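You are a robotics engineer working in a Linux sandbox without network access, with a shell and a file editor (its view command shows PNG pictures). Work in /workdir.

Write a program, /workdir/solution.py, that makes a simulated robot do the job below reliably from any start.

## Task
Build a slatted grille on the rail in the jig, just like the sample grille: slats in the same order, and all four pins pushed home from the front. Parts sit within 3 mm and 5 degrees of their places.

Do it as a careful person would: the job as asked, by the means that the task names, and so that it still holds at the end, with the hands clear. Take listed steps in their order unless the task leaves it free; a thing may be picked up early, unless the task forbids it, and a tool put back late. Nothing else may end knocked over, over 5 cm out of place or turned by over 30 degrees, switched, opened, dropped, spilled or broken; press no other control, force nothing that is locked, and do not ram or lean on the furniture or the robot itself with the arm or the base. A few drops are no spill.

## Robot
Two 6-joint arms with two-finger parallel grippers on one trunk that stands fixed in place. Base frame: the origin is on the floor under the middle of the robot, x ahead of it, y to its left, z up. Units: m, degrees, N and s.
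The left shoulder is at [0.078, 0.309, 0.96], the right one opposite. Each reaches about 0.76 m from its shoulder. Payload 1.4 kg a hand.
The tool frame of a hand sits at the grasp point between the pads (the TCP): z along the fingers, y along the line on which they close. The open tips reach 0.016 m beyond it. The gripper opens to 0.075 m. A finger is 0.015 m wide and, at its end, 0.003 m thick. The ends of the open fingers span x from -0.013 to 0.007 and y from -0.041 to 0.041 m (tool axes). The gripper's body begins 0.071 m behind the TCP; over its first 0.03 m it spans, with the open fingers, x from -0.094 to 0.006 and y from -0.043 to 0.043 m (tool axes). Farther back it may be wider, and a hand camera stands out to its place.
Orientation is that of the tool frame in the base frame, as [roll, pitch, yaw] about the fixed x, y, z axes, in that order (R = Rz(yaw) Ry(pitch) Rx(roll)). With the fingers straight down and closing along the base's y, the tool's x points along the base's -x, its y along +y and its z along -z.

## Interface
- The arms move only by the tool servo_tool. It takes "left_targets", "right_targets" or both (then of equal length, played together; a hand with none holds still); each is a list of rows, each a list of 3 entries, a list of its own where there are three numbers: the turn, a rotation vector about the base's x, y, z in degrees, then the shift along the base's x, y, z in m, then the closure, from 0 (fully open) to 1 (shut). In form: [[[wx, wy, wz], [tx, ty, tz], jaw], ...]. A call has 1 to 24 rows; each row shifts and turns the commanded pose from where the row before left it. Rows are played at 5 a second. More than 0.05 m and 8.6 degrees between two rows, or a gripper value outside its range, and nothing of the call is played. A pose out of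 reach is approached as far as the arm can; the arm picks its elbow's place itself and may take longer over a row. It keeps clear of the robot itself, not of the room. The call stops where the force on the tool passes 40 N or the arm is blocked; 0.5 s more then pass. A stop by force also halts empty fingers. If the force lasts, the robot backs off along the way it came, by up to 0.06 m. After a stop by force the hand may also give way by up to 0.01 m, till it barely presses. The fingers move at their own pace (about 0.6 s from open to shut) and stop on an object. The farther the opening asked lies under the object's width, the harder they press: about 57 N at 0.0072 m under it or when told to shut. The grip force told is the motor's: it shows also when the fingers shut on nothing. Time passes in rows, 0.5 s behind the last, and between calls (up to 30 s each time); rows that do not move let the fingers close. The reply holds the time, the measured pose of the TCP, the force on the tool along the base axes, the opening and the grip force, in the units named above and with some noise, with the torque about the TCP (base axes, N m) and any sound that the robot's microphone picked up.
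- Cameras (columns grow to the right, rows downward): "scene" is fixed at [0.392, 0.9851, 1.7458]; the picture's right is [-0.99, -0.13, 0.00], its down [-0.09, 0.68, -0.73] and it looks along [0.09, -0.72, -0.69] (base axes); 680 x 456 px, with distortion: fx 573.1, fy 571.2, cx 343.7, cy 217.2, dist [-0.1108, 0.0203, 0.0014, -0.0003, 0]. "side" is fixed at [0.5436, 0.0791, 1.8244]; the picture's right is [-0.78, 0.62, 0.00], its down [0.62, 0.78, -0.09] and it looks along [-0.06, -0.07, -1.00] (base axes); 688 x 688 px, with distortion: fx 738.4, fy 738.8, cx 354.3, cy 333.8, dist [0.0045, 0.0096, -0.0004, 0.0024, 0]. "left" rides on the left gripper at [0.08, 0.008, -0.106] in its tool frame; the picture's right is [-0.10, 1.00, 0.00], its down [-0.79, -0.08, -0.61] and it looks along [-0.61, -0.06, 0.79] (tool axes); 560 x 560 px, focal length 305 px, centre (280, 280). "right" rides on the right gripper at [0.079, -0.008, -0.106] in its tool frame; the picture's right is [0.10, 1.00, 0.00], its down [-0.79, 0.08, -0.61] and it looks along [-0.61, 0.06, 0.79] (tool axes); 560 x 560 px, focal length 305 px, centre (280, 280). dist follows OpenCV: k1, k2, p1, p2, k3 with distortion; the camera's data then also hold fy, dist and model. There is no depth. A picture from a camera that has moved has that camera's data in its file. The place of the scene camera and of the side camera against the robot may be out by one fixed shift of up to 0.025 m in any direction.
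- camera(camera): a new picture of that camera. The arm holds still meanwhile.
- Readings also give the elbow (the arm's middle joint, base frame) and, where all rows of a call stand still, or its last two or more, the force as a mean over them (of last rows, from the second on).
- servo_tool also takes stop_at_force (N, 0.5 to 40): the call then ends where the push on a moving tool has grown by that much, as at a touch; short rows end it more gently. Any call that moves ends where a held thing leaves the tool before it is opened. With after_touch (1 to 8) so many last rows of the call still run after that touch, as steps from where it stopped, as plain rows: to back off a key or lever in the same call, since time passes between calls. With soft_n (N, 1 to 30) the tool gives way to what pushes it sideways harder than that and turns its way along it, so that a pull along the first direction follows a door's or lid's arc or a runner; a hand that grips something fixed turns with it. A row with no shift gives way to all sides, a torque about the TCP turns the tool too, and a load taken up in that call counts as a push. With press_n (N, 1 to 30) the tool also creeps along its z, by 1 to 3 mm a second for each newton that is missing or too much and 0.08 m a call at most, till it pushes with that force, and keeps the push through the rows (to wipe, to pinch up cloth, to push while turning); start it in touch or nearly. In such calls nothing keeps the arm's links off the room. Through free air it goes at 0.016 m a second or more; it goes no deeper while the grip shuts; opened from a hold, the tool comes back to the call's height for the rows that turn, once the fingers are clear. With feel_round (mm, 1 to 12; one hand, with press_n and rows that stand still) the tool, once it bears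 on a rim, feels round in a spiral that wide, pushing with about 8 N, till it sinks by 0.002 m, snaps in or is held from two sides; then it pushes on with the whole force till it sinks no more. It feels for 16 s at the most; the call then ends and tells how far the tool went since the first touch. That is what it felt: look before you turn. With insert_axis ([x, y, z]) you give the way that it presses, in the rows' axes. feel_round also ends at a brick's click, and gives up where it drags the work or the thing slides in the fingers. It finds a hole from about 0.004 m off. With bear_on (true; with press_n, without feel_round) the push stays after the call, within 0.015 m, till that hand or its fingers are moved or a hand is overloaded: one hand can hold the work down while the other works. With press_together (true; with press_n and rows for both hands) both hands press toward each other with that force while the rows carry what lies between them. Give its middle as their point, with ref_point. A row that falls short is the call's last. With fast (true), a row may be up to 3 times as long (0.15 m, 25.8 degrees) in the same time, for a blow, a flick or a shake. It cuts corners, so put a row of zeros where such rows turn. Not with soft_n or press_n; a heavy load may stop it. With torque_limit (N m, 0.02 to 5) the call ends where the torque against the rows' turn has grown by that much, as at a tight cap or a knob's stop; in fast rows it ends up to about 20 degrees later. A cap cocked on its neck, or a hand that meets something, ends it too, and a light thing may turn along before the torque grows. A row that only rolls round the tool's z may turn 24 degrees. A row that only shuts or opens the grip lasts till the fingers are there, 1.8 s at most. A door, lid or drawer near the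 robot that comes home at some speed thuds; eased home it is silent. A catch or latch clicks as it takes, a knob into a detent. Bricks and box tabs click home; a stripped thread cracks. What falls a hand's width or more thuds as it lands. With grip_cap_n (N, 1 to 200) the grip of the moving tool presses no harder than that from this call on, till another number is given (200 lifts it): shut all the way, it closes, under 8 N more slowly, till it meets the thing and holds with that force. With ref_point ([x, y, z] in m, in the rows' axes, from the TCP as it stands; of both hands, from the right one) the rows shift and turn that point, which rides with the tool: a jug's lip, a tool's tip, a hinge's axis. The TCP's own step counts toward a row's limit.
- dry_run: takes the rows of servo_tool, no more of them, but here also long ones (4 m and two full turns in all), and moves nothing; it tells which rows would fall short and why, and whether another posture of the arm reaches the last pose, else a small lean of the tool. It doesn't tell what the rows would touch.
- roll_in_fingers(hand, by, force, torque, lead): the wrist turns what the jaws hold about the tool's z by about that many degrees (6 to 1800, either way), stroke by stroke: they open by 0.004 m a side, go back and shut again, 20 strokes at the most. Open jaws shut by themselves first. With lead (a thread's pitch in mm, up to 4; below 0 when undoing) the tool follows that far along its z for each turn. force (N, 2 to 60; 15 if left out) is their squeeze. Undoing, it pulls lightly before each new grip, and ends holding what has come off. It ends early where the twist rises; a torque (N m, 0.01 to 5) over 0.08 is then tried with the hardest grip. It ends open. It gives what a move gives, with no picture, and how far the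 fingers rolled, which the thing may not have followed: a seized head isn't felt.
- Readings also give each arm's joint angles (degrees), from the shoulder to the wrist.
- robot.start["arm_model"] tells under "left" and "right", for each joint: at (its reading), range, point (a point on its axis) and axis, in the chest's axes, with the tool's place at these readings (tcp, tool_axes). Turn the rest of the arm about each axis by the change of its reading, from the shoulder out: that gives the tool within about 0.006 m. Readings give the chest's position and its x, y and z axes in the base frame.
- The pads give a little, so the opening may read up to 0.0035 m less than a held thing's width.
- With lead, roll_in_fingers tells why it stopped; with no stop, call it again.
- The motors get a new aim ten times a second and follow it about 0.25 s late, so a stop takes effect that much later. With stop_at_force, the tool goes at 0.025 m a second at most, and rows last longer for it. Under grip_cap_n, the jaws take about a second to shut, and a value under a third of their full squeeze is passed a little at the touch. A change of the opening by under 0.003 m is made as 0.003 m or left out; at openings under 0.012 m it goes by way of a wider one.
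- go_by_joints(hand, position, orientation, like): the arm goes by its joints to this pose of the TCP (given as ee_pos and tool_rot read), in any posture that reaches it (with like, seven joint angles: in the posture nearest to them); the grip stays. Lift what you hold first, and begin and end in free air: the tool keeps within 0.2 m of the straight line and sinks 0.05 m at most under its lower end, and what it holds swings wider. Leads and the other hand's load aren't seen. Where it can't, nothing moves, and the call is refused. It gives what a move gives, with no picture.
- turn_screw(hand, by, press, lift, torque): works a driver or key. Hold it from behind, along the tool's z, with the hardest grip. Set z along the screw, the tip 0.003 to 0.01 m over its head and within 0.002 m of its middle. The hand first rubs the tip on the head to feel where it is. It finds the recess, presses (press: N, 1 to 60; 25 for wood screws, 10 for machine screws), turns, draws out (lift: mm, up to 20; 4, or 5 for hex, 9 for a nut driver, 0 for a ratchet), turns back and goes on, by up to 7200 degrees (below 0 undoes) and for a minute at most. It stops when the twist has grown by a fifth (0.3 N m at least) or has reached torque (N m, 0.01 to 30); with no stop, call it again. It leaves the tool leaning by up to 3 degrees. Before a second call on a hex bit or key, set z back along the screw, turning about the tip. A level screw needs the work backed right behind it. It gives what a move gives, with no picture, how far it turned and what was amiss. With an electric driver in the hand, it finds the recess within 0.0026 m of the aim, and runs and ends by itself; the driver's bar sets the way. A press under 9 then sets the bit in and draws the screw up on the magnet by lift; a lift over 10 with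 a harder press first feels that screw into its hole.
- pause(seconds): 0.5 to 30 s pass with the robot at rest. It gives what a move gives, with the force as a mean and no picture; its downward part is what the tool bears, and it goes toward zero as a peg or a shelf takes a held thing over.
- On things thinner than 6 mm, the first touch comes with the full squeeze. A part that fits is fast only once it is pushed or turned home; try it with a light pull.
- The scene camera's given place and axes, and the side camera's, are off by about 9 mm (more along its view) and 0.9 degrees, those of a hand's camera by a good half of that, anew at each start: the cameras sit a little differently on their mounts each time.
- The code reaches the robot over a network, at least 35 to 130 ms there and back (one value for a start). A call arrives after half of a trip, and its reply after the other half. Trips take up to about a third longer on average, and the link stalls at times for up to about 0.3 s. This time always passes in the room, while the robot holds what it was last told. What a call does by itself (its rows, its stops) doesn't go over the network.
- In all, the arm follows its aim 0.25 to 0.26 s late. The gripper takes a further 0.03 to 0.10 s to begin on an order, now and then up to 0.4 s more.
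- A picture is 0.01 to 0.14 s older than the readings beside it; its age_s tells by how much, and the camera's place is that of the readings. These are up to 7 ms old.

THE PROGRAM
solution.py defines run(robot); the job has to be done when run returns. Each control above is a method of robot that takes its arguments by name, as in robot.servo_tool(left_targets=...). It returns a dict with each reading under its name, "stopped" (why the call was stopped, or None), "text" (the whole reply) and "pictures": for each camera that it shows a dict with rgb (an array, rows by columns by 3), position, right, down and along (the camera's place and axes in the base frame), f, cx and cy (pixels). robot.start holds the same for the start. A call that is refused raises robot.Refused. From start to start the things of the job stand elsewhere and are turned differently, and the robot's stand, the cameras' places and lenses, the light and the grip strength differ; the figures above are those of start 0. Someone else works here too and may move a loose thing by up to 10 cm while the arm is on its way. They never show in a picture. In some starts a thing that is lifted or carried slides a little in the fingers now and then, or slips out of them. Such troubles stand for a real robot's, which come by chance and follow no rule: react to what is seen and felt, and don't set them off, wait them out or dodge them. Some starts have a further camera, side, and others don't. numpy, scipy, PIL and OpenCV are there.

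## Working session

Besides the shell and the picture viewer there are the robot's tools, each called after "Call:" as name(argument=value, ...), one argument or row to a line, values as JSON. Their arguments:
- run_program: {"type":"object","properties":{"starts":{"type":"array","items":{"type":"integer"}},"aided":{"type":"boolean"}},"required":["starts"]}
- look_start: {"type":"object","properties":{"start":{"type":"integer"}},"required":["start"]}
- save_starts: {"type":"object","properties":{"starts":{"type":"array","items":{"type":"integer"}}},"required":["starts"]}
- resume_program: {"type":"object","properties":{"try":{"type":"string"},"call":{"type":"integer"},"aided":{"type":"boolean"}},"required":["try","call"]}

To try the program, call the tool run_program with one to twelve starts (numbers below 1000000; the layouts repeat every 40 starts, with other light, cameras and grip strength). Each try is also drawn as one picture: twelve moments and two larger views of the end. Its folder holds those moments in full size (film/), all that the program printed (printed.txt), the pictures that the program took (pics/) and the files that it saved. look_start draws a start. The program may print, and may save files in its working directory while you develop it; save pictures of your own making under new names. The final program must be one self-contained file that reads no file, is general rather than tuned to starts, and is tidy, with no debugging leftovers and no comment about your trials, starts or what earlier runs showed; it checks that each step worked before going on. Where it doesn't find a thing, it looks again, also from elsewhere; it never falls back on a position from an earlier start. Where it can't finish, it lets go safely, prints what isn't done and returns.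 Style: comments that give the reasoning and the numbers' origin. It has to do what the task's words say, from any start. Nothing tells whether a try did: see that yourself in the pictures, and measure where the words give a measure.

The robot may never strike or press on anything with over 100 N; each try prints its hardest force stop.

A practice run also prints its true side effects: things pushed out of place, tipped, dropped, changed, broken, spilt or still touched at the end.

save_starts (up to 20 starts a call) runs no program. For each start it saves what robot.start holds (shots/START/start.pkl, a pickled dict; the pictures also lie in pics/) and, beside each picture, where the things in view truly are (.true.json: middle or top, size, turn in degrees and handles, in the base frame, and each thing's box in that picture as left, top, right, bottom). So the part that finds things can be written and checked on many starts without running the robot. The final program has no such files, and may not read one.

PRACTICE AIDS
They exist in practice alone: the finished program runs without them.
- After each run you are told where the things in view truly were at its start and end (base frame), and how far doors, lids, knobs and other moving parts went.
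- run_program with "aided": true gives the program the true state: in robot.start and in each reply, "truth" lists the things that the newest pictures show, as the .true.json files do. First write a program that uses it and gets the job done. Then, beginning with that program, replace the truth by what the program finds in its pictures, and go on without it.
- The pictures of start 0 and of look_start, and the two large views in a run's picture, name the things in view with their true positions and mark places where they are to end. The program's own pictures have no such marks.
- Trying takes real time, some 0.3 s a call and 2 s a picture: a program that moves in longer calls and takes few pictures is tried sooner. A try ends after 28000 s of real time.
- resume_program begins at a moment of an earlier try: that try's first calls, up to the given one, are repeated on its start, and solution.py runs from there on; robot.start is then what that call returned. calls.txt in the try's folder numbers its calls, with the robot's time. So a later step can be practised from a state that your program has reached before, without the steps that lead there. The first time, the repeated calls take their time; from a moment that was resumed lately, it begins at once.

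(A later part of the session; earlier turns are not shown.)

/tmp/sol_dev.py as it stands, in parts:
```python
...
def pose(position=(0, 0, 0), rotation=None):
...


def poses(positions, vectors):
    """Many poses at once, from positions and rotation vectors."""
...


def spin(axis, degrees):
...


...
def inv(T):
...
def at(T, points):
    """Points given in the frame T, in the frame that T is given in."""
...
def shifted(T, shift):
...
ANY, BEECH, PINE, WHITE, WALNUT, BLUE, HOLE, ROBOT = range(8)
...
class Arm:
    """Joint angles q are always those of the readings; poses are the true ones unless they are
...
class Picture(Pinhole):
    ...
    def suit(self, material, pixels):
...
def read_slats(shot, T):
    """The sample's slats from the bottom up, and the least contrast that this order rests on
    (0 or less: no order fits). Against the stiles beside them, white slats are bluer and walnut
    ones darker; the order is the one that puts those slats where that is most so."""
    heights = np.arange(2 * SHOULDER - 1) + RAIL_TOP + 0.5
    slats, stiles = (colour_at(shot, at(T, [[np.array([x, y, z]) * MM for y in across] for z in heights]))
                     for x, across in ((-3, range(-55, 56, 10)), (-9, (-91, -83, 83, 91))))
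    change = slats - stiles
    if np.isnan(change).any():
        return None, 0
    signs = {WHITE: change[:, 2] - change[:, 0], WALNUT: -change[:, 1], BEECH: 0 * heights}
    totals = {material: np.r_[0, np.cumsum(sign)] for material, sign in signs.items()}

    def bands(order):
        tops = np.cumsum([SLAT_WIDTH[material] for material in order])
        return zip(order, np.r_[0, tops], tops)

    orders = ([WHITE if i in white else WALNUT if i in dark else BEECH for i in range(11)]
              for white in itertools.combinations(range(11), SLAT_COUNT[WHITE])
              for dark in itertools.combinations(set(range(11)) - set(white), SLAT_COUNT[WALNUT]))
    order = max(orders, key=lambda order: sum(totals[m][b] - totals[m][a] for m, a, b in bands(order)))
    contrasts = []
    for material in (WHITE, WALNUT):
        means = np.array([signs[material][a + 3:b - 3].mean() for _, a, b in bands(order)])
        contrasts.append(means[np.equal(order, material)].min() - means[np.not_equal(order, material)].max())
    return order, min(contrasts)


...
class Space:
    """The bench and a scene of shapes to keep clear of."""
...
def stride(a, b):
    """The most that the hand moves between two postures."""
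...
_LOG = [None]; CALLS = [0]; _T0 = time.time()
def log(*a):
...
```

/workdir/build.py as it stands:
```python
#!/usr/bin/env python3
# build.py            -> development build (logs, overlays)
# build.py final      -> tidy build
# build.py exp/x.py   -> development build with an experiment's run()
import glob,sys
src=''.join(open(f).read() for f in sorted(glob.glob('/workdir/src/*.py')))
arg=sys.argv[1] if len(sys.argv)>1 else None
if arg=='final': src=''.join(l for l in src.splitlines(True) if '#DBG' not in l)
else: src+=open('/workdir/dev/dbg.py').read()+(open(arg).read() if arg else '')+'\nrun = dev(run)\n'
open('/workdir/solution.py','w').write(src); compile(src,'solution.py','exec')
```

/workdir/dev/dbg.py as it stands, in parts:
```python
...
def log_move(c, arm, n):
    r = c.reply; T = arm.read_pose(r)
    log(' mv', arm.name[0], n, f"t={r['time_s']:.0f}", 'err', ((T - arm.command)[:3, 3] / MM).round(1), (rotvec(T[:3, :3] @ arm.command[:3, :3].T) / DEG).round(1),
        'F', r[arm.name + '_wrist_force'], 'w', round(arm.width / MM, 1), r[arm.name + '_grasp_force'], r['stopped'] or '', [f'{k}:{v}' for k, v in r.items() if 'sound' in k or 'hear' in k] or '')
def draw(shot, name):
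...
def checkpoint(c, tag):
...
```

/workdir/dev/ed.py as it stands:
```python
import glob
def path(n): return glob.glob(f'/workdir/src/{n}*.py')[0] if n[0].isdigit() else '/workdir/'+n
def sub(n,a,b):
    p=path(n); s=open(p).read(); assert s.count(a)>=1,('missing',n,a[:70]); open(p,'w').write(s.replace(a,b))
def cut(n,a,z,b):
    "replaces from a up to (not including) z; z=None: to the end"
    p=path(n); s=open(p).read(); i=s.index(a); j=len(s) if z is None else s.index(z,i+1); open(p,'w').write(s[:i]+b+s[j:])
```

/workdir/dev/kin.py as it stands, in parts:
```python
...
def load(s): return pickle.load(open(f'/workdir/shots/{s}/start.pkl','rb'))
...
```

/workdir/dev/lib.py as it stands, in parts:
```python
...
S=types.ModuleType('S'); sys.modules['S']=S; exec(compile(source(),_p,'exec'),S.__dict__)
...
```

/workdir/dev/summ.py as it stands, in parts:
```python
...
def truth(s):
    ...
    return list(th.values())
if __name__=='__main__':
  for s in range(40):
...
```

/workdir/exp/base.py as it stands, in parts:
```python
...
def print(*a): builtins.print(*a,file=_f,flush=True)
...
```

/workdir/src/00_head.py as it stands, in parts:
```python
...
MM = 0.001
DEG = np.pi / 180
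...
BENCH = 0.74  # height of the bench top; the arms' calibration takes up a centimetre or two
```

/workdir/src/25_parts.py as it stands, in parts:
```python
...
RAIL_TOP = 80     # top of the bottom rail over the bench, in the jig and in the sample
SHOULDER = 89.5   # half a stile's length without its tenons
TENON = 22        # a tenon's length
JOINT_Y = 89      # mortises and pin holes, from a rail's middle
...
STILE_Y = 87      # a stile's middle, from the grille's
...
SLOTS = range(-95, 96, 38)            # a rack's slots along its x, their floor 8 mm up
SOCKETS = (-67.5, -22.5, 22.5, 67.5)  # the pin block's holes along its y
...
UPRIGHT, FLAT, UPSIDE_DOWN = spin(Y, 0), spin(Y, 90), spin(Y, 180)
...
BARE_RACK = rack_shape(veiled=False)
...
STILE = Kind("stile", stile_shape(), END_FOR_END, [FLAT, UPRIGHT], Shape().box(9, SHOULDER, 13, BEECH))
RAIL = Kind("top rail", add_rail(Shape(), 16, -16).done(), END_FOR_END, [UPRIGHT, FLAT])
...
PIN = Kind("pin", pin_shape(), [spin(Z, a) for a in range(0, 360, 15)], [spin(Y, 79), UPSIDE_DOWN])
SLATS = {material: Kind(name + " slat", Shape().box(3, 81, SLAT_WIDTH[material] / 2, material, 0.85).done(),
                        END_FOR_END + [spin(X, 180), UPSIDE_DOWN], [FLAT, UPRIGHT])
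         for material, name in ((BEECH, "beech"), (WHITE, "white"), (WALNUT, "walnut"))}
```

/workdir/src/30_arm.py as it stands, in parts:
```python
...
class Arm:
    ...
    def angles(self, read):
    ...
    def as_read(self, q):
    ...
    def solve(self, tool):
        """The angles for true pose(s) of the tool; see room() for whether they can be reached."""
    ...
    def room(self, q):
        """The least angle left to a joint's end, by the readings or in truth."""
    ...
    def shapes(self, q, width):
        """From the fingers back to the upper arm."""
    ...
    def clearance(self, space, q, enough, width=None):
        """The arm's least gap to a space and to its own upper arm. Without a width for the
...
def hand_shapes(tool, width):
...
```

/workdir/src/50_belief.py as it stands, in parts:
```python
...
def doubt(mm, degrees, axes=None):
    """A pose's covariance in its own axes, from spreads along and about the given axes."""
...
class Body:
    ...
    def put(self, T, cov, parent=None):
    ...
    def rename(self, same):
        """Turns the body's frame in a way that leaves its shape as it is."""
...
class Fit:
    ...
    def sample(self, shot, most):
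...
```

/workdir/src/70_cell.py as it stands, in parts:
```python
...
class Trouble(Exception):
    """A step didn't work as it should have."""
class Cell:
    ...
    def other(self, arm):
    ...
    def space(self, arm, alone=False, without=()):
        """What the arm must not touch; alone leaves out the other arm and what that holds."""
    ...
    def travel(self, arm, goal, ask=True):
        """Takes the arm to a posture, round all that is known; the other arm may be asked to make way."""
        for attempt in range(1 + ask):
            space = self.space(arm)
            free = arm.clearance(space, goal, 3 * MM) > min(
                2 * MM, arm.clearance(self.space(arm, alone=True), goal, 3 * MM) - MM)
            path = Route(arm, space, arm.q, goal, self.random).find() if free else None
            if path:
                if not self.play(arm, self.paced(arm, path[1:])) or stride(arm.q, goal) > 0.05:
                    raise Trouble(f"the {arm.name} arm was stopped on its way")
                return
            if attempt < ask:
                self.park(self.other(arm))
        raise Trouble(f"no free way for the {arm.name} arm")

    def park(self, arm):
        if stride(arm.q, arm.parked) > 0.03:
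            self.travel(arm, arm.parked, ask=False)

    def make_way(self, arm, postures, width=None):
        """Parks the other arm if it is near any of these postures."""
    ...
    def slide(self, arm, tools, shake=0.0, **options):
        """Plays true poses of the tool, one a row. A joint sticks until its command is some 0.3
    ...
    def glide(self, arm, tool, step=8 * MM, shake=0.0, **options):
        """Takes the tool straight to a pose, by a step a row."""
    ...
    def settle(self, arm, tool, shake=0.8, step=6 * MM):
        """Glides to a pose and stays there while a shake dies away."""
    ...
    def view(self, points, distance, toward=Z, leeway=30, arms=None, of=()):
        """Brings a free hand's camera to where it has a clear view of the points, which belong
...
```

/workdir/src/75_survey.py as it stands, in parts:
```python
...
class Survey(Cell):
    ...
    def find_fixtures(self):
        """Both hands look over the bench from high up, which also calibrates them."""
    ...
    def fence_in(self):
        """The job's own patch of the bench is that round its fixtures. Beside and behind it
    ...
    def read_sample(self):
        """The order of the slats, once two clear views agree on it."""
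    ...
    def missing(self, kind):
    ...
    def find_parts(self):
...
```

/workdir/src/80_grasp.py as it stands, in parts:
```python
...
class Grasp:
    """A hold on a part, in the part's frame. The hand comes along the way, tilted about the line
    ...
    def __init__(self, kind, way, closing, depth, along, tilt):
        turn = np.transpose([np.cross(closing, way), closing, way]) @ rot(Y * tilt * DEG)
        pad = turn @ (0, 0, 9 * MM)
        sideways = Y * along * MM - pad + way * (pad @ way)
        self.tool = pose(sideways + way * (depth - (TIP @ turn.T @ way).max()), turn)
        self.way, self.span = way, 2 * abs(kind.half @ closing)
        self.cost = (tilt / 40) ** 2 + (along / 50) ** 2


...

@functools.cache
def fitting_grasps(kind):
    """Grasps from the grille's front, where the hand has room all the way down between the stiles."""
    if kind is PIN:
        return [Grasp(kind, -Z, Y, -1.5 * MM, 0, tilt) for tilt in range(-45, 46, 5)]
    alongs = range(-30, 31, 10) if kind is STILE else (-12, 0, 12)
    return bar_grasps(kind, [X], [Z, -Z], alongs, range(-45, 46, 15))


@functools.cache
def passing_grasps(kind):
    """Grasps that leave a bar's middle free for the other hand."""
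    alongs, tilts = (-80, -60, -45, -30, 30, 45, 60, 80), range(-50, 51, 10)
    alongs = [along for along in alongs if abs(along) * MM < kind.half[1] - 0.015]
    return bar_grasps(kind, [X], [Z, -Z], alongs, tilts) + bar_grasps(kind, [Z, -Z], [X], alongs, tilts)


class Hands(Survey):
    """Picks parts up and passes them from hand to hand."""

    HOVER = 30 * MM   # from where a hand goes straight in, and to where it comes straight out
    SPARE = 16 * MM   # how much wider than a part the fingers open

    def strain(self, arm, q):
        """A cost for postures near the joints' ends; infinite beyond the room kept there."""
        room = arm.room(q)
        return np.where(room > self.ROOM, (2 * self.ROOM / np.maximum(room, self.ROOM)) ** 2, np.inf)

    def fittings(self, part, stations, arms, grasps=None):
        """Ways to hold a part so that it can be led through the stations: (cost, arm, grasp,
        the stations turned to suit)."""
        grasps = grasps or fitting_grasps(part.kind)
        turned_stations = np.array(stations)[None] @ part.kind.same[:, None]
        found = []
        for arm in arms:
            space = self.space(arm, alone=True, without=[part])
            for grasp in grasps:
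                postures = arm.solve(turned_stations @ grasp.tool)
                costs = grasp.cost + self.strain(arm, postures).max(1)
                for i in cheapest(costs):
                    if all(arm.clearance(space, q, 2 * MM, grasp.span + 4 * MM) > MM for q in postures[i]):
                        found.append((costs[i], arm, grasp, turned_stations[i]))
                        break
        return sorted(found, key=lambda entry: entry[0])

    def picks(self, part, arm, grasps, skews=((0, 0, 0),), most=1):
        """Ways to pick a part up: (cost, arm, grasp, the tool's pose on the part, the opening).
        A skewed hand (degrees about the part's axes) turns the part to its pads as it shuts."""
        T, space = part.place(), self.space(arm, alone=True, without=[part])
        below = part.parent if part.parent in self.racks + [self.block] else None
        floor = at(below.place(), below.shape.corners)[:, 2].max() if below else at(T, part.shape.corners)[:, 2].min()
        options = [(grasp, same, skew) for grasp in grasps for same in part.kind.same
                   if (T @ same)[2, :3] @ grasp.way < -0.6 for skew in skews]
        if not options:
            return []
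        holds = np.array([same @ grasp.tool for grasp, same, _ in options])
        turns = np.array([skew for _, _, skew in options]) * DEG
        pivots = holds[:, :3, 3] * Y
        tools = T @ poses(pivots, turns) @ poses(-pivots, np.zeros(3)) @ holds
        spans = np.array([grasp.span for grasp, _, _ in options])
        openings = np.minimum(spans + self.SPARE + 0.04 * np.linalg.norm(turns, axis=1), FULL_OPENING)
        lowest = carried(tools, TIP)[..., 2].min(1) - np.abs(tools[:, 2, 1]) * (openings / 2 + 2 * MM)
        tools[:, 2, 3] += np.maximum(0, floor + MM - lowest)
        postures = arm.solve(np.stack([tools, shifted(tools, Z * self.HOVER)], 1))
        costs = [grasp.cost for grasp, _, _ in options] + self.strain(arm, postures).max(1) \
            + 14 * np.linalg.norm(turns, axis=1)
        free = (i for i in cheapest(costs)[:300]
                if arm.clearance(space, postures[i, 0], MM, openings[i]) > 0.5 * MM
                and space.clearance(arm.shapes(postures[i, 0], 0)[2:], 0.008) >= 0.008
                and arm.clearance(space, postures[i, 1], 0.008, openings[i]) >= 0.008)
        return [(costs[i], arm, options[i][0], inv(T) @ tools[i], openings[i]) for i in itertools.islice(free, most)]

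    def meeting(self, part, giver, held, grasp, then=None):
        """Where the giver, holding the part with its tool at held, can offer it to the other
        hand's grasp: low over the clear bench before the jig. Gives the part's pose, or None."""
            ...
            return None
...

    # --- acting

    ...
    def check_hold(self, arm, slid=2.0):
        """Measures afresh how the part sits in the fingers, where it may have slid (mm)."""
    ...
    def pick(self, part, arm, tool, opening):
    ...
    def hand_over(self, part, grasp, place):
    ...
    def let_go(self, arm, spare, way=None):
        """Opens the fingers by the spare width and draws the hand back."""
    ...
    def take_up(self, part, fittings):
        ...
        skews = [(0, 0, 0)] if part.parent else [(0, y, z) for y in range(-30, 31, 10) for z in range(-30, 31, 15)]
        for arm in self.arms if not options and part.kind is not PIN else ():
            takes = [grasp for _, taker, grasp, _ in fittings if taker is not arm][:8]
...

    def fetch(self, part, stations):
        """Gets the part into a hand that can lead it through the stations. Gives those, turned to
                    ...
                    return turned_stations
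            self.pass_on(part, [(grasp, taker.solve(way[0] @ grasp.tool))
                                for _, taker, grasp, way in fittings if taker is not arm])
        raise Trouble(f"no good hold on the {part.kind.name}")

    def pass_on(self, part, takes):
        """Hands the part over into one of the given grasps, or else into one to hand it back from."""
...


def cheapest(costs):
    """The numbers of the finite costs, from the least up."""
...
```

```bash
cd /workdir && cat > src/85_build.py <<'E'


# ----------------------------------------------------------------------------
# Building the grille. Places are poses on the jig.
# ----------------------------------------------------------------------------

def up(T, mm):
    return shifted(T, Z * mm * MM)


def stile_place(side):
    return pose(np.array([0, side * STILE_Y, RAIL_TOP + SHOULDER]) * MM) @ spin(X, 90 * side)


def pin_place(side, height):
    return pose(np.array([-9, side * JOINT_Y, height]) * MM) @ spin(Y, -90)


STILE_TOP = RAIL_TOP + 2 * SHOULDER
RAIL_PLACE = up(np.eye(4), STILE_TOP + 16)


class Builder(Hands):
    def tool_for(self, part, place):
        return self.jig.place() @ place @ inv(part.state)

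    def bring(self, part, stations):
        """Fetches the part and carries it to the first station. Gives the stations turned to suit."""
        stations = inv(self.jig.place()) @ self.fetch(part, self.jig.place() @ np.array(stations))
        arm = part.parent
        self.make_way(arm, arm.solve(self.tool_for(part, stations)))
        self.travel(arm, arm.solve(self.tool_for(part, stations[0])))
        self.check_hold(arm)
        return stations

    def stile_stations(self, side):
        place = stile_place(side)
        return [shifted(up(place, TENON + 14), -side * 18 * MM * Y), up(place, TENON + 5), place]

    def slat_stations(self, part, stack):
        half = part.kind.half[2] / MM
        return [up(pose((-0.03, 0, 0)), STILE_TOP + half + 40), up(np.eye(4), STILE_TOP + half + 35), up(np.eye(4), stack + half + 7.5)]

    def rail_stations(self):
        return [up(RAIL_PLACE, TENON + 20), up(RAIL_PLACE, 8)]

    def pin_stations(self, side, height):
        return [shifted(pin_place(side, height), -X * back * MM) for back in (40, 4)]
E
cat > /tmp/e.py <<'E'
from ed import *
sub('80','''        turned_stations = np.array(stations)[None] @ part.kind.same[:, None]''','''        turned_stations = np.array(stations)[None] @ part.kind.same[:, None]''')
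sub('80','postures = arm.solve(turned_stations @ grasp.tool)','postures = arm.solve(self.jig.place() @ turned_stations @ grasp.tool)')
sub('80','taker.solve(way[0] @ grasp.tool)','taker.solve(self.jig.place() @ way[0] @ grasp.tool)')
sub('85','inv(self.jig.place()) @ self.fetch(part, self.jig.place() @ np.array(stations))','self.fetch(part, stations)')
E
./py /tmp/e.py
cat > dev/dry.py <<'E'
# plans the whole job on the true layouts with a perfect robot and no pictures
from lib import *
from S import *
import summ,time
class Bot:
    Refused=RuntimeError
    def __init__(s,n): s.start=pickle.load(open(f'/workdir/shots/{n}/start.pkl','rb'))
class Seen(dict):
    def __missing__(s,k): return 1.
class Dry(S.Builder):
    rows=0
    def play(s,arm,postures,opening=None,**k):
        if opening is not None: arm.width=arm.opening=opening
        arm.q=postures[-1]; arm.command=arm.as_read(arm.q); s.rows+=len(postures)+4; return True
    def look(s,arm): sh=types.SimpleNamespace(agreement=Seen(),seen=Seen(),arm=arm); s.rows+=10; return sh
    def clasp(s,arm,part):
        T=inv(arm.place())@part.place(); face=X if part.kind is PIN else max((X,Z),key=lambda v:abs(T[1,:3]@v)); g=s.grip
        s.grip=lambda a,o:g(a,2*part.kind.half@face-MM); r=super().clasp(arm,part); del s.grip; return r
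def make(n):
    c=Dry(Bot(n)); th=summ.truth(n); b=min(t['centre'] for t in th if t['name']=='white slat'); o=np.array([b[0],b[1]+.27,.74]); d=doubt(0,0)
    for f,p in zip(c.fixtures,[(.19,0,0),(.39,.2,0),(.095,.27,0),(.095,-.27,0),(.265,.27,0)]): f.put(pose(o+p),d)
    c.sample.state=c.sample.state@spin(Z,-12)
    for r in c.racks: r.shape=BARE_RACK
    c.fence_in()
    for t in th:
        if 'stile' in t['name']: c.missing(STILE)[0].put(pose(t['centre'])@spin(Z,t['yaw'])@FLAT,d)
        if 'top' in t['name']: c.missing(RAIL)[0].put(pose(t['centre'])@spin(Z,t['yaw']+90),d)
    for p in c.missing(STILE): p.put(pose(o+(-.0,0,.009))@FLAT,d)
    for p in c.missing(RAIL): p.put(pose(o+(.3,-.2,.016)),d)
    for k,p in enumerate(c.parts[3:14]):
        r=c.racks[k>4]; p.put(r.place()@pose((SLOTS[k if k<5 else k-5]*MM,0,.008+p.kind.half[2])),d,r)
    for y,p in zip(SOCKETS,c.parts[14:]): p.put(c.block.place()@pose((0,y*MM,.021)),d,c.block)
    return c
def job(c):
    for side,p in zip((1,-1),c.parts): yield p,c.stile_stations(side),stile_place(side)
    h=80
    for k in (8,3,12,4,9,5,10,6,13,7,11):
        p=c.parts[k]; w=p.kind.half[2]/MM; yield p,c.slat_stations(p,h),up(np.eye(4),h+w); h+=2*w
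    yield c.parts[2],c.rail_stations(),RAIL_PLACE
    for p,(hh,side) in zip(c.parts[14:],itertools.product((69,270),(1,-1))): yield p,c.pin_stations(side,hh),pin_place(side,hh)
if __name__=='__main__':
  for n in map(int,sys.argv[1:]):
    os.makedirs(f'/tmp/dry/{n}',exist_ok=True); os.chdir(f'/tmp/dry/{n}'); S._LOG[0]=None; c=make(n); out=[]; t=time.time()
    for p,st,place in job(c):
        try: c.bring(p,st); out.append(p.parent.name[0])
        except Trouble as e: out.append(f'[{e}]')
        for a in c.arms: a.held=None
        p.put(c.jig.place()@place,doubt(0,0),c.jig)
    print(n,c.jig.place()[:2,3],''.join(out),round(time.time()-t),'s',c.rows//5,flush=True)
E
(./py dev/dry.py 2 & ./py dev/dry.py 0; wait) 2>&1 | tail -20; grep -E "PICK|PASS" /tmp/dry/2/out.txt | cut -c1-190 | head -14
```

```text
0 [0.595 0.02 ] rlrl[no way to pick up the walnut slat][no way to pick up the beech slat]r[no way to pick up the beech slat][no way to pick up the white slat][no way to pick up the beech slat][no way to pick up the walnut slat][no way to pick up the beech slat][no way to pick up the white slat]l[no way to pick up the pin]lll 25 s 347
2 [ 0.445 -0.03 ] ll[no free way for the left arm][no free way for the left arm][no way to pick up the walnut slat][no free way for the left arm][no free way for the left arm][no free way for the left arm][no free way for the left arm][no free way for the left arm][no way to pick up the walnut slat][no way to pick up the beech slat][no free way for the left arm]l[no way to pick up the pin]l[no way to pick up the pin][no free way for the left arm] 36 s 227
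[0] PICK stile right 0.7 [ -7.5  26.9   0.  -77.6  54.3 -54.3] [ 51. -65. 118.  23.  16. -47.]
[0] PASS [ 0.34 -0.07  0.97] [-0.1  0.1  1. ] [ -6.   12.3   0.  -61.5  80.2 -80.2] [  9. -76. 117.  33.  63. 101.] [-39. -81. 119. -28. -45.  15.]
[0] PICK stile right 2.8 [ -6.8  61.6   0.  -64.3  76.6 -76.6] [ 55. -18.  30.  85.  -6. -40.]
[0] PASS [ 0.27 -0.05  0.96] [-0.2  0.1 -1. ] [-5.1  0.   0.  69.3 69.3 69.3] [  23. -114.  136.   -6.   57.   -2.] [-37. -73. 130. -57. -65. -11.]
[0] PICK white slat right 0.7 [   0.    31.6   13.3  122.  -122.    10.7] [ 28. -73. 132.  36.  -8. -62.]
[0] PICK beech slat left 0.6 [  0.  -30.    9.1 127.3 127.3   0. ] [-35. -74. 129.  35.  -1.  55.]
[0] PICK beech slat left 0.5 [  0.  -30.    9.1 127.3 127.3   0. ] [-30. -69. 121.  38.  -0.  60.]
[0] PICK white slat right 0.5 [   0.    30.    12.6  127.3 -127.3    0. ] [ 18. -72. 127.  35.   0. -72.]
[0] PICK beech slat left 0.5 [  0.  -28.4  10.  122.  122.  -10.7] [-21. -67. 117.  37. -10.  69.]
[0] PICK white slat right 0.5 [   0.    30.    12.6  127.3 -127.3    0. ] [ 15. -67. 118.  39.   0. -75.]
[0] PICK beech slat right 1.4 [   0.   -34.5   10.5 -110.4  110.4   29.6] [ 56. -17.  25.  56.  17. -30.]
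[0] PICK white slat right 0.8 [  0.  -26.9  14.  116.4 116.4 -20.5] [ -2. -63. 111.  42. -20.  88.]
[0] PASS [ 0.26 -0.11  0.81] [ 1.   0.1 -0.2] [ -7.1 -12.    0.   69.3  69.3  69.3] [ 20. -75. 124.  23.  28.  30.] [-59. -61. 127. -29. -30.  93.]
[0] PICK top rail right 1.2 [  0.   34.5  13.5 110.4 110.4 -29.6] [  9. -19.  29.  68. -28.  64.]
```

```bash
cd /workdir && sed -i 's/for a in c.arms: a.held=None/for a in c.arms: a.held=None; c.play(a,[a.parked])/' dev/dry.py && cat > /tmp/a.py <<'E'
from dry import *
c=make(0); k=SLATS[BEECH]; g,t=c.arms; rng=np.random.default_rng(0); n=200000
P=poses(rng.uniform((.22,-.2,.78),(.55,.2,1.2),(n,3)),Rotation.random(n,rng).as_rotvec()); sp=c.space(g,alone=True)
for al in(30,45,60):
 for tg in(-20,0,20):
  for tt in(-15,0,15):
   o=[]
   for cg in(X,-X):
    for way,ct in((X,Z),(X,-Z),(-X,Z),(-X,-Z)):
        A=Grasp(k,-Z,cg,.003,al,tg); B=Grasp(k,way,ct,.007,0,tt)
        cl=Space(hand_shapes(A.tool,.022)).clearance(hand_shapes(B.tool,.036),.02,bench=-1)
        if cl<.006: o.append(f'{"-":>24}'); continue
        ok=P[g.room(g.solve(P[:40000]@A.tool)).__gt__(.17).nonzero()[0]]; ok=ok[t.room(t.solve(ok@B.tool))>.17]
        o.append(f'{cl*1e3:2.0f} {len(ok):4d} z{np.percentile(ok[:,2,3],10) if len(ok) else 0:.2f} {int(A.tool[1,0].round()):2d}{int(B.tool[1,0].round()):2d}'.rjust(24))
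   print(al,tg,tt,'|'.join(x.strip() for x in o))
E
./py /tmp/a.py
```

```text
30 -20 -15 -|-|-|-|-|-|-|-
30 -20 0 6 1106 z0.82  1 1|-|-|6   55 z0.80  1 1|7  253 z0.80 -1 1|-|-|7  313 z0.81 -1 1
30 -20 15 7 1022 z0.82  1 1|-|-|7   42 z0.80  1 1|9  231 z0.80 -1 1|-|-|9  324 z0.81 -1 1
30 0 -15 -|-|-|-|9  317 z0.80 -1 1|-|-|9  170 z0.79 -1 1
30 0 0 -|-|-|-|17  240 z0.80 -1 1|-|-|17  156 z0.80 -1 1
30 0 15 -|-|-|-|14  181 z0.80 -1 1|-|-|15  140 z0.79 -1 1
30 20 -15 -|-|-|-|13  327 z0.81 -1 1|8   71 z0.80 -1-1|8 1033 z0.82 -1-1|13  161 z0.80 -1 1
30 20 0 -|-|-|-|17  226 z0.81 -1 1|-|-|17  135 z0.80 -1 1
30 20 15 -|-|-|-|14  141 z0.80 -1 1|-|-|14   97 z0.80 -1 1
45 -20 -15 12 1116 z0.83  1 1|8  262 z0.80  1-1|8  184 z0.81  1-1|12   55 z0.80  1 1|12  303 z0.80 -1 1|8  112 z0.79 -1-1|8 1200 z0.82 -1-1|12  286 z0.81 -1 1
45 -20 0 16 1084 z0.82  1 1|-|-|16   53 z0.80  1 1|17  271 z0.80 -1 1|-|-|17  311 z0.81 -1 1
45 -20 15 15  990 z0.82  1 1|-|-|15   41 z0.80  1 1|17  244 z0.80 -1 1|-|-|17  320 z0.81 -1 1
45 0 -15 -|-|-|-|20  339 z0.80 -1 1|14   82 z0.79 -1-1|14 1119 z0.82 -1-1|20  165 z0.80 -1 1
45 0 0 -|-|-|-|20  258 z0.80 -1 1|6   64 z0.79 -1-1|6 1157 z0.82 -1-1|20  151 z0.80 -1 1
45 0 15 7 1194 z0.82  1 1|-|-|7   30 z0.80  1 1|20  197 z0.80 -1 1|-|-|20  134 z0.80 -1 1
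45 20 -15 -|-|-|-|20  340 z0.81 -1 1|18   79 z0.79 -1-1|18  996 z0.82 -1-1|20  156 z0.80 -1 1
45 20 0 -|-|-|-|20  241 z0.81 -1 1|9   66 z0.79 -1-1|9 1085 z0.82 -1-1|20  129 z0.80 -1 1
45 20 15 -|-|-|-|20  154 z0.80 -1 1|-|-|20   90 z0.80 -1 1
60 -20 -15 19 1099 z0.83  1 1|18  261 z0.80  1-1|18  165 z0.81  1-1|19   50 z0.80  1 1|20  313 z0.80 -1 1|15  116 z0.79 -1-1|15 1201 z0.82 -1-1|20  286 z0.81 -1 1
60 -20 0 20 1072 z0.82  1 1|8  304 z0.80  1-1|8  124 z0.80  1-1|20   50 z0.80  1 1|20  281 z0.80 -1 1|7   83 z0.79 -1-1|7 1187 z0.82 -1-1|20  307 z0.81 -1 1
60 -20 15 20  977 z0.82  1 1|-|-|20   39 z0.80  1 1|20  258 z0.80 -1 1|-|-|20  313 z0.81 -1 1
60 0 -15 7 1190 z0.83  1 1|7  209 z0.79  1-1|7  220 z0.81  1-1|7   46 z0.79  1 1|20  355 z0.81 -1 1|20   89 z0.79 -1-1|20 1097 z0.82 -1-1|20  160 z0.80 -1 1
60 0 0 10 1224 z0.82  1 1|-|-|10   40 z0.80  1 1|20  276 z0.81 -1 1|11   67 z0.79 -1-1|11 1139 z0.82 -1-1|20  144 z0.80 -1 1
60 0 15 12 1187 z0.82  1 1|-|-|12   29 z0.79  1 1|20  217 z0.80 -1 1|-|-|20  130 z0.80 -1 1
60 20 -15 -|-|-|-|20  360 z0.81 -1 1|20   78 z0.79 -1-1|20  960 z0.82 -1-1|20  151 z0.80 -1 1
60 20 0 -|-|-|-|20  253 z0.80 -1 1|16   67 z0.79 -1-1|16 1048 z0.82 -1-1|20  121 z0.80 -1 1
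60 20 15 -|-|-|-|20  166 z0.79 -1 1|-|-|20   83 z0.80 -1 1
```

```bash
cd /workdir && cat > /tmp/e.py <<'E'
from ed import *
sub('80','self.cost = (tilt / 40) ** 2 + (along / 50) ** 2','self.cost = (tilt / 40) ** 2 + abs(along) / 80')
sub('80','(-80, -60, -45, -30, 30, 45, 60, 80)','(-80, -62, -45, 45, 62, 80)')
cut('80','    def meeting(','    # --- acting','''    def meeting(self, part, giver, held, grasp, then):
        """Where the giver, holding the part with its tool at held, can offer it to the other
        hand's grasp: low over the clear bench before the jig, and near the posture that the taker
        goes to then. Gives a cost and the part's pose, or None."""
        taker, opening = self.other(giver), grasp.span + self.SPARE
        hands = Space(hand_shapes(held, 2 * abs(part.kind.half @ held[:3, 1]) + self.SPARE))
        if hands.clearance(hand_shapes(grasp.tool, opening), 0.012, bench=-1) < 0.012:
            return None
        places = meeting_places()
        costs = 10 * (places[:, 2, 3] - BENCH + np.abs(places[:, 0, 3] - self.jig.place()[0, 3] + 0.13))
        postures = []
        for arm, tool, away, near in ((giver, held, held[:3, 2], giver.q), (taker, grasp.tool, grasp.way, then)):
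            likely = arm.room(arm.angles(places @ tool)) > self.ROOM
            places, costs, postures = places[likely], costs[likely], [q[likely] for q in postures]
            postures.append(arm.solve(places[:, None] @ np.array([tool, shifted(tool, -away * self.HOVER)])))
            costs += self.strain(arm, postures[-1]).max(1) + stride(postures[-1][:, 0], near)
        space = self.space(giver, alone=True, without=[part])
        for i in cheapest(costs)[:150]:
            if space.clearance([(part.shape, places[i])], 0.02) >= 0.02 and all(
                    arm.clearance(space, q, 0.02, opening) >= 0.02
                    for arm, own in zip((giver, taker), postures) for q in own[i]):
                mine, yours = ([arm.shapes(q, opening) for q in own[i]] for arm, own in zip((giver, taker), postures))
                if Space(mine[0][2:]).clearance(yours[0][2:] + yours[1], 0.012) >= 0.012:
                    return costs[i], places[i]
        return None

    def handings(self, part, giver, held, takes):
        """Ways to pass a part on into one of the takes, each a (cost, grasp, posture to go on to)."""
        for (cost, grasp, then), same in itertools.product(takes, part.kind.same):
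            found = self.meeting(part, giver, inv(same) @ held, grasp, then)
            if found:
                yield cost + found[0], same, grasp, found[1]

''')
sub('80','class Hands(Survey):','''@functools.cache
def meeting_places():
    """Poses of a part between the arms; about one in a hundred suits a given pair of grasps."""
    random, count = np.random.default_rng(0), 60000
    return poses(random.uniform((0.26, -0.13, BENCH + 0.06), (0.48, 0.13, BENCH + 0.34), (count, 3)),
                 Rotation.random(count, random).as_rotvec())


class Hands(Survey):''')
cut('80','        for arm in self.arms if not options','        if not options:\n            raise','''        if not options and part.kind is not PIN:
            picks = [pick for arm in self.arms for pick in self.picks(part, arm, passing_grasps(part.kind), skews, 12)]
            options = list(itertools.islice(
                (pick for pick in sorted(picks, key=lambda pick: pick[0])
                 if any(self.handings(part, pick[1], pick[2].tool, self.takes(fittings, pick[1])[:8]))), 1))
''')
cut('80','            self.pass_on(part, [(grasp','        raise Trouble(f"no good','''            self.pass_on(part, self.takes(fittings, arm))
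''')
cut('80','    def pass_on','def cheapest','''    def takes(self, fittings, giver):
        return [(cost, grasp, arm.solve(self.jig.place() @ stations[0] @ grasp.tool))
                for cost, arm, grasp, stations in fittings if arm is not giver]

    def pass_on(self, part, takes):
        """Hands the part over into one of the takes, or else into a grasp to hand it back from."""
        giver = part.parent
        others = [(grasp.cost, grasp, Arm.EASY) for grasp in passing_grasps(part.kind) if grasp.cost < 1.2]
        for choice in (takes, others):
            options = list(itertools.islice(self.handings(part, giver, inv(part.state), choice), 8))
            if options:
                cost, same, grasp, place = min(options, key=lambda option: option[0])
                part.rename(same)
                log("PASS", round(cost, 1), place[:3, 3].round(2), place[:3, 1].round(1), grasp.tool[:3, 2].round(1), round(grasp.tool[1, 3] / MM), (giver.solve(place @ inv(part.state)) / DEG).round(), (self.other(giver).solve(place @ grasp.tool) / DEG).round())  #DBG
                return self.hand_over(part, grasp, place)
        raise Trouble(f"no way to pass the {part.kind.name} to the other hand")


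''')
E
./py /tmp/e.py; (./py dev/dry.py 2 5 & ./py dev/dry.py 0 16; wait) 2>&1 | tail -20; grep -E "PICK|PASS" /tmp/dry/2/out.txt | cut -c1-190 | head -10
```

```text
0 [0.595 0.02 ] rlrl[no way to pick up the walnut slat][no way to pick up the beech slat]r[no way to pick up the beech slat][no way to pick up the white slat][no way to pick up the beech slat][no way to pick up the walnut slat][no way to pick up the beech slat][no way to pick up the white slat]l[no way to pick up the pin]lll 20 s 357
16 [ 0.595 -0.03 ] rr[no way to pick up the white slat]l[no way to pick up the walnut slat]l[no way to pick up the white slat]r[no way to pick up the white slat][no way to pick up the beech slat][no way to pick up the walnut slat][no way to pick up the beech slat][no way to pick up the white slat][no way to pick up the top rail][no free way for the left arm]lll 19 s 343
2 [ 0.445 -0.03 ] lllr[no way to pick up the walnut slat]rlr[no free way for the left arm]r[no way to pick up the walnut slat][no way to pick up the beech slat][no free way for the left arm]l[no way to pick up the pin]l[no way to pick up the pin]l 40 s 575
5 [0.595 0.02 ] rlrl[no way to pick up the walnut slat][no way to pick up the beech slat]r[no way to pick up the beech slat][no way to pick up the white slat][no way to pick up the beech slat][no way to pick up the walnut slat][no way to pick up the beech slat][no way to pick up the white slat][no way to pick up the top rail][no way to pick up the pin]lll 15 s 299
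[0] PICK stile right 0.8 [ -7.  -46.6  -0.  -73.7  61.9 -61.9] [ 44. -68. 122.  30.   9. -55.]
[0] PASS 6.1 [ 0.3  -0.1   0.88] [0.3 0.1 0.9] [ 1.  -0.3  0. ] -18 [  6. -55. 106.  74.  75.  76.] [-45. -59. 124. -53. -38. -13.]
[0] PICK stile right 2.4 [ -6.8  63.6   0.  -64.3  76.6 -76.6] [ 56. -17.  28.  86.  -6. -40.]
[0] PASS 7.1 [0.33 0.02 0.9 ] [ 0.1 -0.1 -1. ] [1.  0.3 0. ] 8 [ 31. -82. 117.  -5.  63. -30.] [-26. -73. 137. -45. -55.  19.]
[0] PICK white slat right 0.8 [   0.    46.6   13.3  122.  -122.    10.7] [ 31. -72. 130.  37.  -8. -58.]
[0] PASS 7.5 [ 0.28 -0.02  0.93] [ 0.9 -0.3  0.3] [1. 0. 0.] 12 [ 78. -98. 128.  25. -26. -94.] [-33. -76. 103.  28. -50. -23.]
[0] PICK beech slat left 0.7 [  0.  -45.    9.1 127.3 127.3   0. ] [-37. -72. 127.  35.  -1.  53.]
[0] PASS 6.0 [0.36 0.13 0.87] [ 0.1 -0.8  0.6] [ 1.  -0.3  0. ] 14 [  0. -65. 105.  57. -36. -90.] [ 66. -58. 111. -28. -50.  78.]
[0] PICK beech slat left 0.7 [  0.  -45.    9.1 127.3 127.3   0. ] [-33. -67. 119.  38.  -0.  57.]
[0] PASS 5.5 [0.36 0.13 0.87] [ 0.1 -0.8  0.6] [ 1.  -0.3  0. ] 2 [  0. -65. 105.  57. -36. -90.] [ 67. -56. 109. -28. -51.  78.]
```

```bash
cd /workdir && cat > /tmp/a.py <<'E'
from dry import *
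for n in(0,2):
  c=make(n)
  for p,st,place in job(c):
    F=c.fittings(p,st,c.arms)
    G=fitting_grasps(PIN) if p.kind is PIN else passing_grasps(p.kind)
    print(p.kind.name,'fit',[sum(f[1] is a for f in F) for a in c.arms],'picks',[len(c.picks(p,a,G,most=12)) for a in c.arms], [sorted({int(np.degrees(np.arcsin(k.tool[2,0])).round()) for k in K}) for K in ([f[2] for f in F if f[1] is c.arms[0]],[f[2] for f in c.picks(p,c.arms[0],G,most=300)])] if p.kind is PIN else '')
    p.put(c.jig.place()@place,doubt(0,0),c.jig)
E
./py /tmp/a.py
```

```text
stile fit [24, 18] picks [3, 2] 
stile fit [23, 24] picks [3, 3] 
white slat fit [18, 18] picks [2, 0] 
beech slat fit [24, 28] picks [0, 2] 
walnut slat fit [26, 28] picks [0, 8] 
beech slat fit [28, 28] picks [0, 0] 
white slat fit [28, 28] picks [2, 2] 
beech slat fit [30, 30] picks [0, 0] 
white slat fit [30, 30] picks [0, 0] 
beech slat fit [30, 30] picks [0, 0] 
walnut slat fit [30, 30] picks [0, 0] 
beech slat fit [30, 30] picks [6, 0] 
white slat fit [30, 30] picks [0, 0] 
top rail fit [27, 27] picks [0, 0] 
pin fit [5, 16] picks [6, 0] [[20, 25, 30, 35, 40], [-45, -40, -35, -30]]
pin fit [16, 5] picks [6, 0] [[-35, -30, -25, -20, -15, -10, -5, 0, 5, 10, 15, 20, 25, 30, 35, 40], [-40, -35, -30]]
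pin fit [19, 19] picks [6, 0] [[-45, -40, -35, -30, -25, -20, -15, -10, -5, 0, 5, 10, 15, 20, 25, 30, 35, 40, 45], [-40, -35, -30]]
pin fit [19, 19] picks [4, 0] [[-45, -40, -35, -30, -25, -20, -15, -10, -5, 0, 5, 10, 15, 20, 25, 30, 35, 40, 45], [-40, -35, -30]]
stile fit [21, 24] picks [1, 12] 
stile fit [24, 19] picks [0, 1] 
white slat fit [4, 0] picks [0, 12] 
beech slat fit [10, 4] picks [12, 2] 
walnut slat fit [12, 6] picks [0, 0] 
beech slat fit [14, 6] picks [12, 4] 
white slat fit [18, 8] picks [2, 12] 
beech slat fit [18, 10] picks [12, 4] 
white slat fit [20, 14] picks [2, 12] 
beech slat fit [24, 18] picks [4, 0] 
walnut slat fit [30, 20] picks [0, 0] 
beech slat fit [30, 30] picks [0, 0] 
white slat fit [30, 30] picks [2, 8] 
top rail fit [24, 24] picks [0, 5] 
pin fit [5, 9] picks [0, 0] [[20, 25, 30, 35, 40], []]
pin fit [9, 5] picks [1, 0] [[-35, 5, 10, 15, 20, 25, 30, 35, 40], [30]]
pin fit [19, 19] picks [0, 0] [[-45, -40, -35, -30, -25, -20, -15, -10, -5, 0, 5, 10, 15, 20, 25, 30, 35, 40, 45], []]
pin fit [19, 19] picks [1, 0] [[-45, -40, -35, -30, -25, -20, -15, -10, -5, 0, 5, 10, 15, 20, 25, 30, 35, 40, 45], [40]]
```

```bash
cd /workdir && cat > /tmp/e.py <<'E'
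from ed import *
sub('80','arm.shapes(postures[i, 0], 0)[2:], 0.008)','arm.shapes(postures[i, 0], 0)[2:-1], 0.008)')
sub('80','''        """A cost for postures near the joints' ends; infinite beyond the room kept there."""
        room = arm.room(q)
        return np.where(room > self.ROOM, (2 * self.ROOM / np.maximum(room, self.ROOM)) ** 2, np.inf)''','''        """A cost for postures that reach across the robot or come near the joints' ends;
        infinite beyond the room kept there."""
        room = arm.room(q)
        cost = (2 * self.ROOM / np.maximum(room, self.ROOM)) ** 2 + (q[..., 0] / (60 * DEG)) ** 4
        return np.where(room > self.ROOM, cost, np.inf)''')
sub('80','''if Space(mine[0][2:]).clearance(yours[0][2:] + yours[1], 0.012) >= 0.012:''','''if all(Space(a).clearance(b, gap) >= gap for a, b, gap in (
                        (mine[0], yours[1], 0.012), (mine[1], yours[0], 0.012),
                        (mine[0], yours[0][4:], 0.03), (mine[0][4:], yours[0], 0.03))):''')
E
./py /tmp/e.py; (./py dev/dry.py 2 5 & ./py dev/dry.py 0 16; wait) 2>&1 | tail -20; grep -E "PICK|PASS" /tmp/dry/0/out.txt | cut -c1-190 | head -12
```

```text
0 [0.595 0.02 ] rllrlrlrlr[no way to pick up the walnut slat]rll[no way to pick up the pin]lll 32 s 688
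2 [ 0.445 -0.03 ] rllrlrlrlrlrllllll 37 s 779
5 [0.595 0.02 ] rllrlrlrlr[no way to pick up the walnut slat]rl[no way to pick up the top rail][no way to pick up the pin]lll 24 s 634
16 [ 0.595 -0.03 ] rllrlrlrlr[no way to pick up the walnut slat]rl[no way to pick up the top rail][no free way for the left arm]lll 30 s 697
[0] PICK stile right 1.7 [ -6.1 -10.    0.  -69.3  69.3 -69.3] [ 46. -19.  30.  78.   1. -36.]
[0] PICK stile left 1.9 [-6.1 20.  -0.  69.3 69.3 69.3] [-33. -16.  25.  81.  -0.  66.]
[0] PICK white slat right 0.7 [   0.    45.    12.6  127.3 -127.3    0. ] [ 22. -52.  93.  50.   0. -68.]
[0] PASS 5.7 [ 0.4  -0.09  0.84] [0.9 0.4 0.2] [1. 0. 0.] 0 [ 24. -48.  63.  64.  19.  -3.] [-50. -44. 119. -58.  -8. 105.]
[0] PICK beech slat left 0.7 [  0.  -45.    9.1 127.3 127.3   0. ] [-16. -54.  97.  48.  -0.  74.]
[0] PASS 5.2 [0.48 0.11 0.86] [ 0.2 -0.8  0.6] [1. 0. 0.] 0 [ -1. -43.  73.  68. -41. -98.] [ 54. -45.  92. -27. -47.  67.]
[0] PICK walnut slat right 1.0 [   0.   -46.6   13.5 -122.   122.    10.7] [  2. -27.  43.  74.  10. -88.]
[0] PASS 3.8 [ 0.46 -0.12  0.81] [ 0.9  0.5 -0.1] [1. 0. 0.] 0 [ 16. -48.  73.  64.  21. -10.] [-35. -33.  92. -38. -26. -85.]
[0] PICK beech slat left 0.7 [  0.  -45.    9.1 127.3 127.3   0. ] [-15. -48.  86.  53.  -0.  75.]
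[0] PASS 5.0 [0.48 0.11 0.86] [ 0.2 -0.8  0.6] [1. 0. 0.] 0 [ -1. -43.  73.  68. -41. -98.] [ 54. -45.  92. -27. -47.  67.]
[0] PICK white slat right 0.7 [   0.    45.    12.6  127.3 -127.3    0. ] [ 20. -46.  82.  55.   0. -70.]
[0] PASS 5.2 [ 0.4  -0.09  0.84] [0.9 0.4 0.2] [1. 0. 0.] 0 [ 24. -48.  63.  64.  19.  -3.] [-50. -44. 119. -58.  -8. 105.]
```

```bash
cd /workdir && cat >> src/85_build.py <<'E'

    def on_jig(self, part):
        return inv(self.jig.place()) @ part.place()

    def miss(self, part, place, spots):
        """How far (mm) those bits of the part that should be at the spots are from there."""
        spots = np.multiply(spots, MM)
        return (at(self.on_jig(part) @ inv(place), spots) - spots) / MM

    def watch(self, spots, toward, distance=0.15):
        """Has a free hand's camera look at spots (mm) of the grille."""
        return self.view(at(self.jig.place(), np.multiply(spots, MM)), distance, toward, 35)

    def line_up(self, part, place, spots, within):
        """Holds the part at a place in free air, correcting by both cameras."""
        arm = part.parent
        for attempt in range(4):
            self.settle(arm, self.tool_for(part, place))
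            for eye in (arm, self.other(arm)):
                self.look(eye)
            log("  miss", self.miss(part, place, spots).round(1).tolist())  #DBG
            if np.all(np.abs(self.miss(part, place, spots)) < within):
                break

    def lead(self, part, places, shake=0.35, **options):
        return self.slide(part.parent, self.tool_for(part, np.array(places)), shake, **options)

    def set_stile(self, part, side):
        _, entry, place = self.bring(part, self.stile_stations(side))
        arm, y = part.parent, side * JOINT_Y
        self.glide(arm, self.tool_for(part, shifted(entry, np.array([0, -4 * side, 3]) * MM)))
        self.watch([(-4, y - side * 7, RAIL_TOP + z) for z in (0, 8, 16)], (-0.4, -side, 0.5))
        self.line_up(part, entry, [(0, y, RAIL_TOP + 5)], (0.6, 0.6, 2))
        self.lead(part, [up(entry, -mm) for mm in range(1, 12)])
        log("PRESS", self.miss(part, place, [(0, y, RAIL_TOP - TENON)]).round(1))  #DBG
        for radius in (1.5, 3, 4.5):
            if self.miss(part, place, (0, y, 0))[2] < TENON - 2.5:
                break
            angles = np.arange(24) * np.pi / 4
            self.lead(part, [shifted(entry, np.array([radius * np.cos(a), radius * np.sin(a), -11]) * MM) for a in angles[1:]] + [up(entry, -11)])
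            log("WIGGLE", radius, self.miss(part, place, [(0, y, RAIL_TOP - TENON)]).round(1))  #DBG
        for eye in self.arms:
            self.look(eye)
        log("SEEN", self.miss(part, place, [(0, y, RAIL_TOP - TENON), (0, y, STILE_TOP)]).round(1).tolist())  #DBG
        if self.miss(part, place, (0, y, 0))[2] > TENON - 2:
            raise Trouble("the tenon didn't go in")
        for last in (8, 0, -6, -12):
            self.glide(arm, self.tool_for(part, up(place, last)), 1.5 * MM, 0.35)
            log("DOWN", last, self.miss(part, place, [(0, y, RAIL_TOP - TENON), (0, y, STILE_TOP)]).round(1).tolist())  #DBG
        self.glide(arm, self.tool_for(part, up(place, -1)), 3 * MM, 0.35)
        part.put(self.jig.place() @ place, doubt(1, 1), self.jig).built = True
        self.let_go(arm, self.SPARE, X)
        for eye in self.arms:
            self.look(eye)
        log("SET", self.miss(part, place, [(0, y, RAIL_TOP - TENON), (0, y, STILE_TOP)]).round(1).tolist())  #DBG
E
cat > /tmp/e.py <<'E'
from ed import *
sub('70','''the other arm may be asked to make way."""
''','''the other arm may be asked to make way."""
        ask = ask and not self.other(arm).held
''')
sub('80',', ask=False)',')')
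sub('dev/dbg.py',"[f'{k}:{v}' for k, v in r.items() if 'sound' in k or 'hear' in k] or ''","[l[:150] for l in r['text'].splitlines() if not l.startswith(('time_s', 'left_', 'right_', 'chest'))] or ''")
E
./py /tmp/e.py
cat > exp/t4.py <<'E'
def run(robot):
    c=Builder(robot); c.find_fixtures(); c.order=c.read_sample(); c.find_parts(); checkpoint(c,'survey')
    for p,side in zip(c.parts,(1,-1)):
        c.set_stile(p,side); checkpoint(c,'stile'); log([t for t in robot.truth if 'stile' in t['name']])
E
./build.py exp/t4.py
```

```text
(no output)
```

Call:
run_program(
  starts=[17],
  aided=true,
)

```text
start 17: the program ran to its end; ended at 125 s after 57 calls; force stops 0; side effects: sd stile r is still touched; picture: runs/015_start17/film.png
truly, at the start (base frame, m): grille stile middle [0.304, 0.042, 0.749], turned -12.0 degrees; grille stile middle [0.415, -0.002, 0.749], turned -1.0 degrees; white slat middle [0.305, -0.25, 0.754], turned -90.0 degrees; beech slat middle [0.305, 0.29, 0.758], turned -90.0 degrees; walnut slat middle [0.457, -0.25, 0.754], turned -90.0 degrees; beech slat middle [0.343, 0.29, 0.758], turned -90.0 degrees; white slat middle [0.343, -0.25, 0.754], turned -90.0 degrees; beech slat middle [0.381, 0.29, 0.758], turned -90.0 degrees; white slat middle [0.381, -0.25, 0.754], turned -90.0 degrees; beech slat middle [0.419, 0.29, 0.758], turned -90.0 degrees; walnut slat middle [0.495, -0.25, 0.754], turned -90.0 degrees; beech slat middle [0.457, 0.29, 0.758], turned -90.0 degrees; white slat middle [0.419, -0.25, 0.754], turned -90.0 degrees; top grille rail middle [0.709, -0.12, 0.756], turned -62.0 degrees; walnut pin middle [0.57, 0.358, 0.757], turned -90.0 degrees; walnut pin middle [0.57, 0.313, 0.757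], turned -90.0 degrees
truly, at the end (base frame, m): grille stile middle [0.304, 0.042, 0.749], turned -12.0 degrees; grille stile middle [0.496, 0.102, 0.938], turned -90.0 degrees; white slat middle [0.305, -0.25, 0.754], turned -90.0 degrees; beech slat middle [0.305, 0.29, 0.758], turned -90.0 degrees; walnut slat middle [0.457, -0.25, 0.754], turned -90.0 degrees; beech slat middle [0.343, 0.29, 0.758], turned -90.0 degrees; white slat middle [0.343, -0.25, 0.754], turned -90.0 degrees; beech slat middle [0.381, 0.29, 0.758], turned -90.0 degrees; white slat middle [0.381, -0.25, 0.754], turned -90.0 degrees; beech slat middle [0.419, 0.29, 0.758], turned -90.0 degrees; walnut slat middle [0.495, -0.25, 0.754], turned -90.0 degrees; beech slat middle [0.457, 0.29, 0.758], turned -90.0 degrees; white slat middle [0.419, -0.25, 0.754], turned -90.0 degrees; top grille rail middle [0.709, -0.12, 0.756], turned -62.0 degrees; walnut pin middle [0.57, 0.358, 0.757], turned -90.0 degrees; walnut pin middle [0.57, 0.313, 0.757], turned -90.0 degrees
 "solution.py", line 1498, in view
    raise Trouble("no place to look from")
<run_path>.Trouble: no place to look from
```

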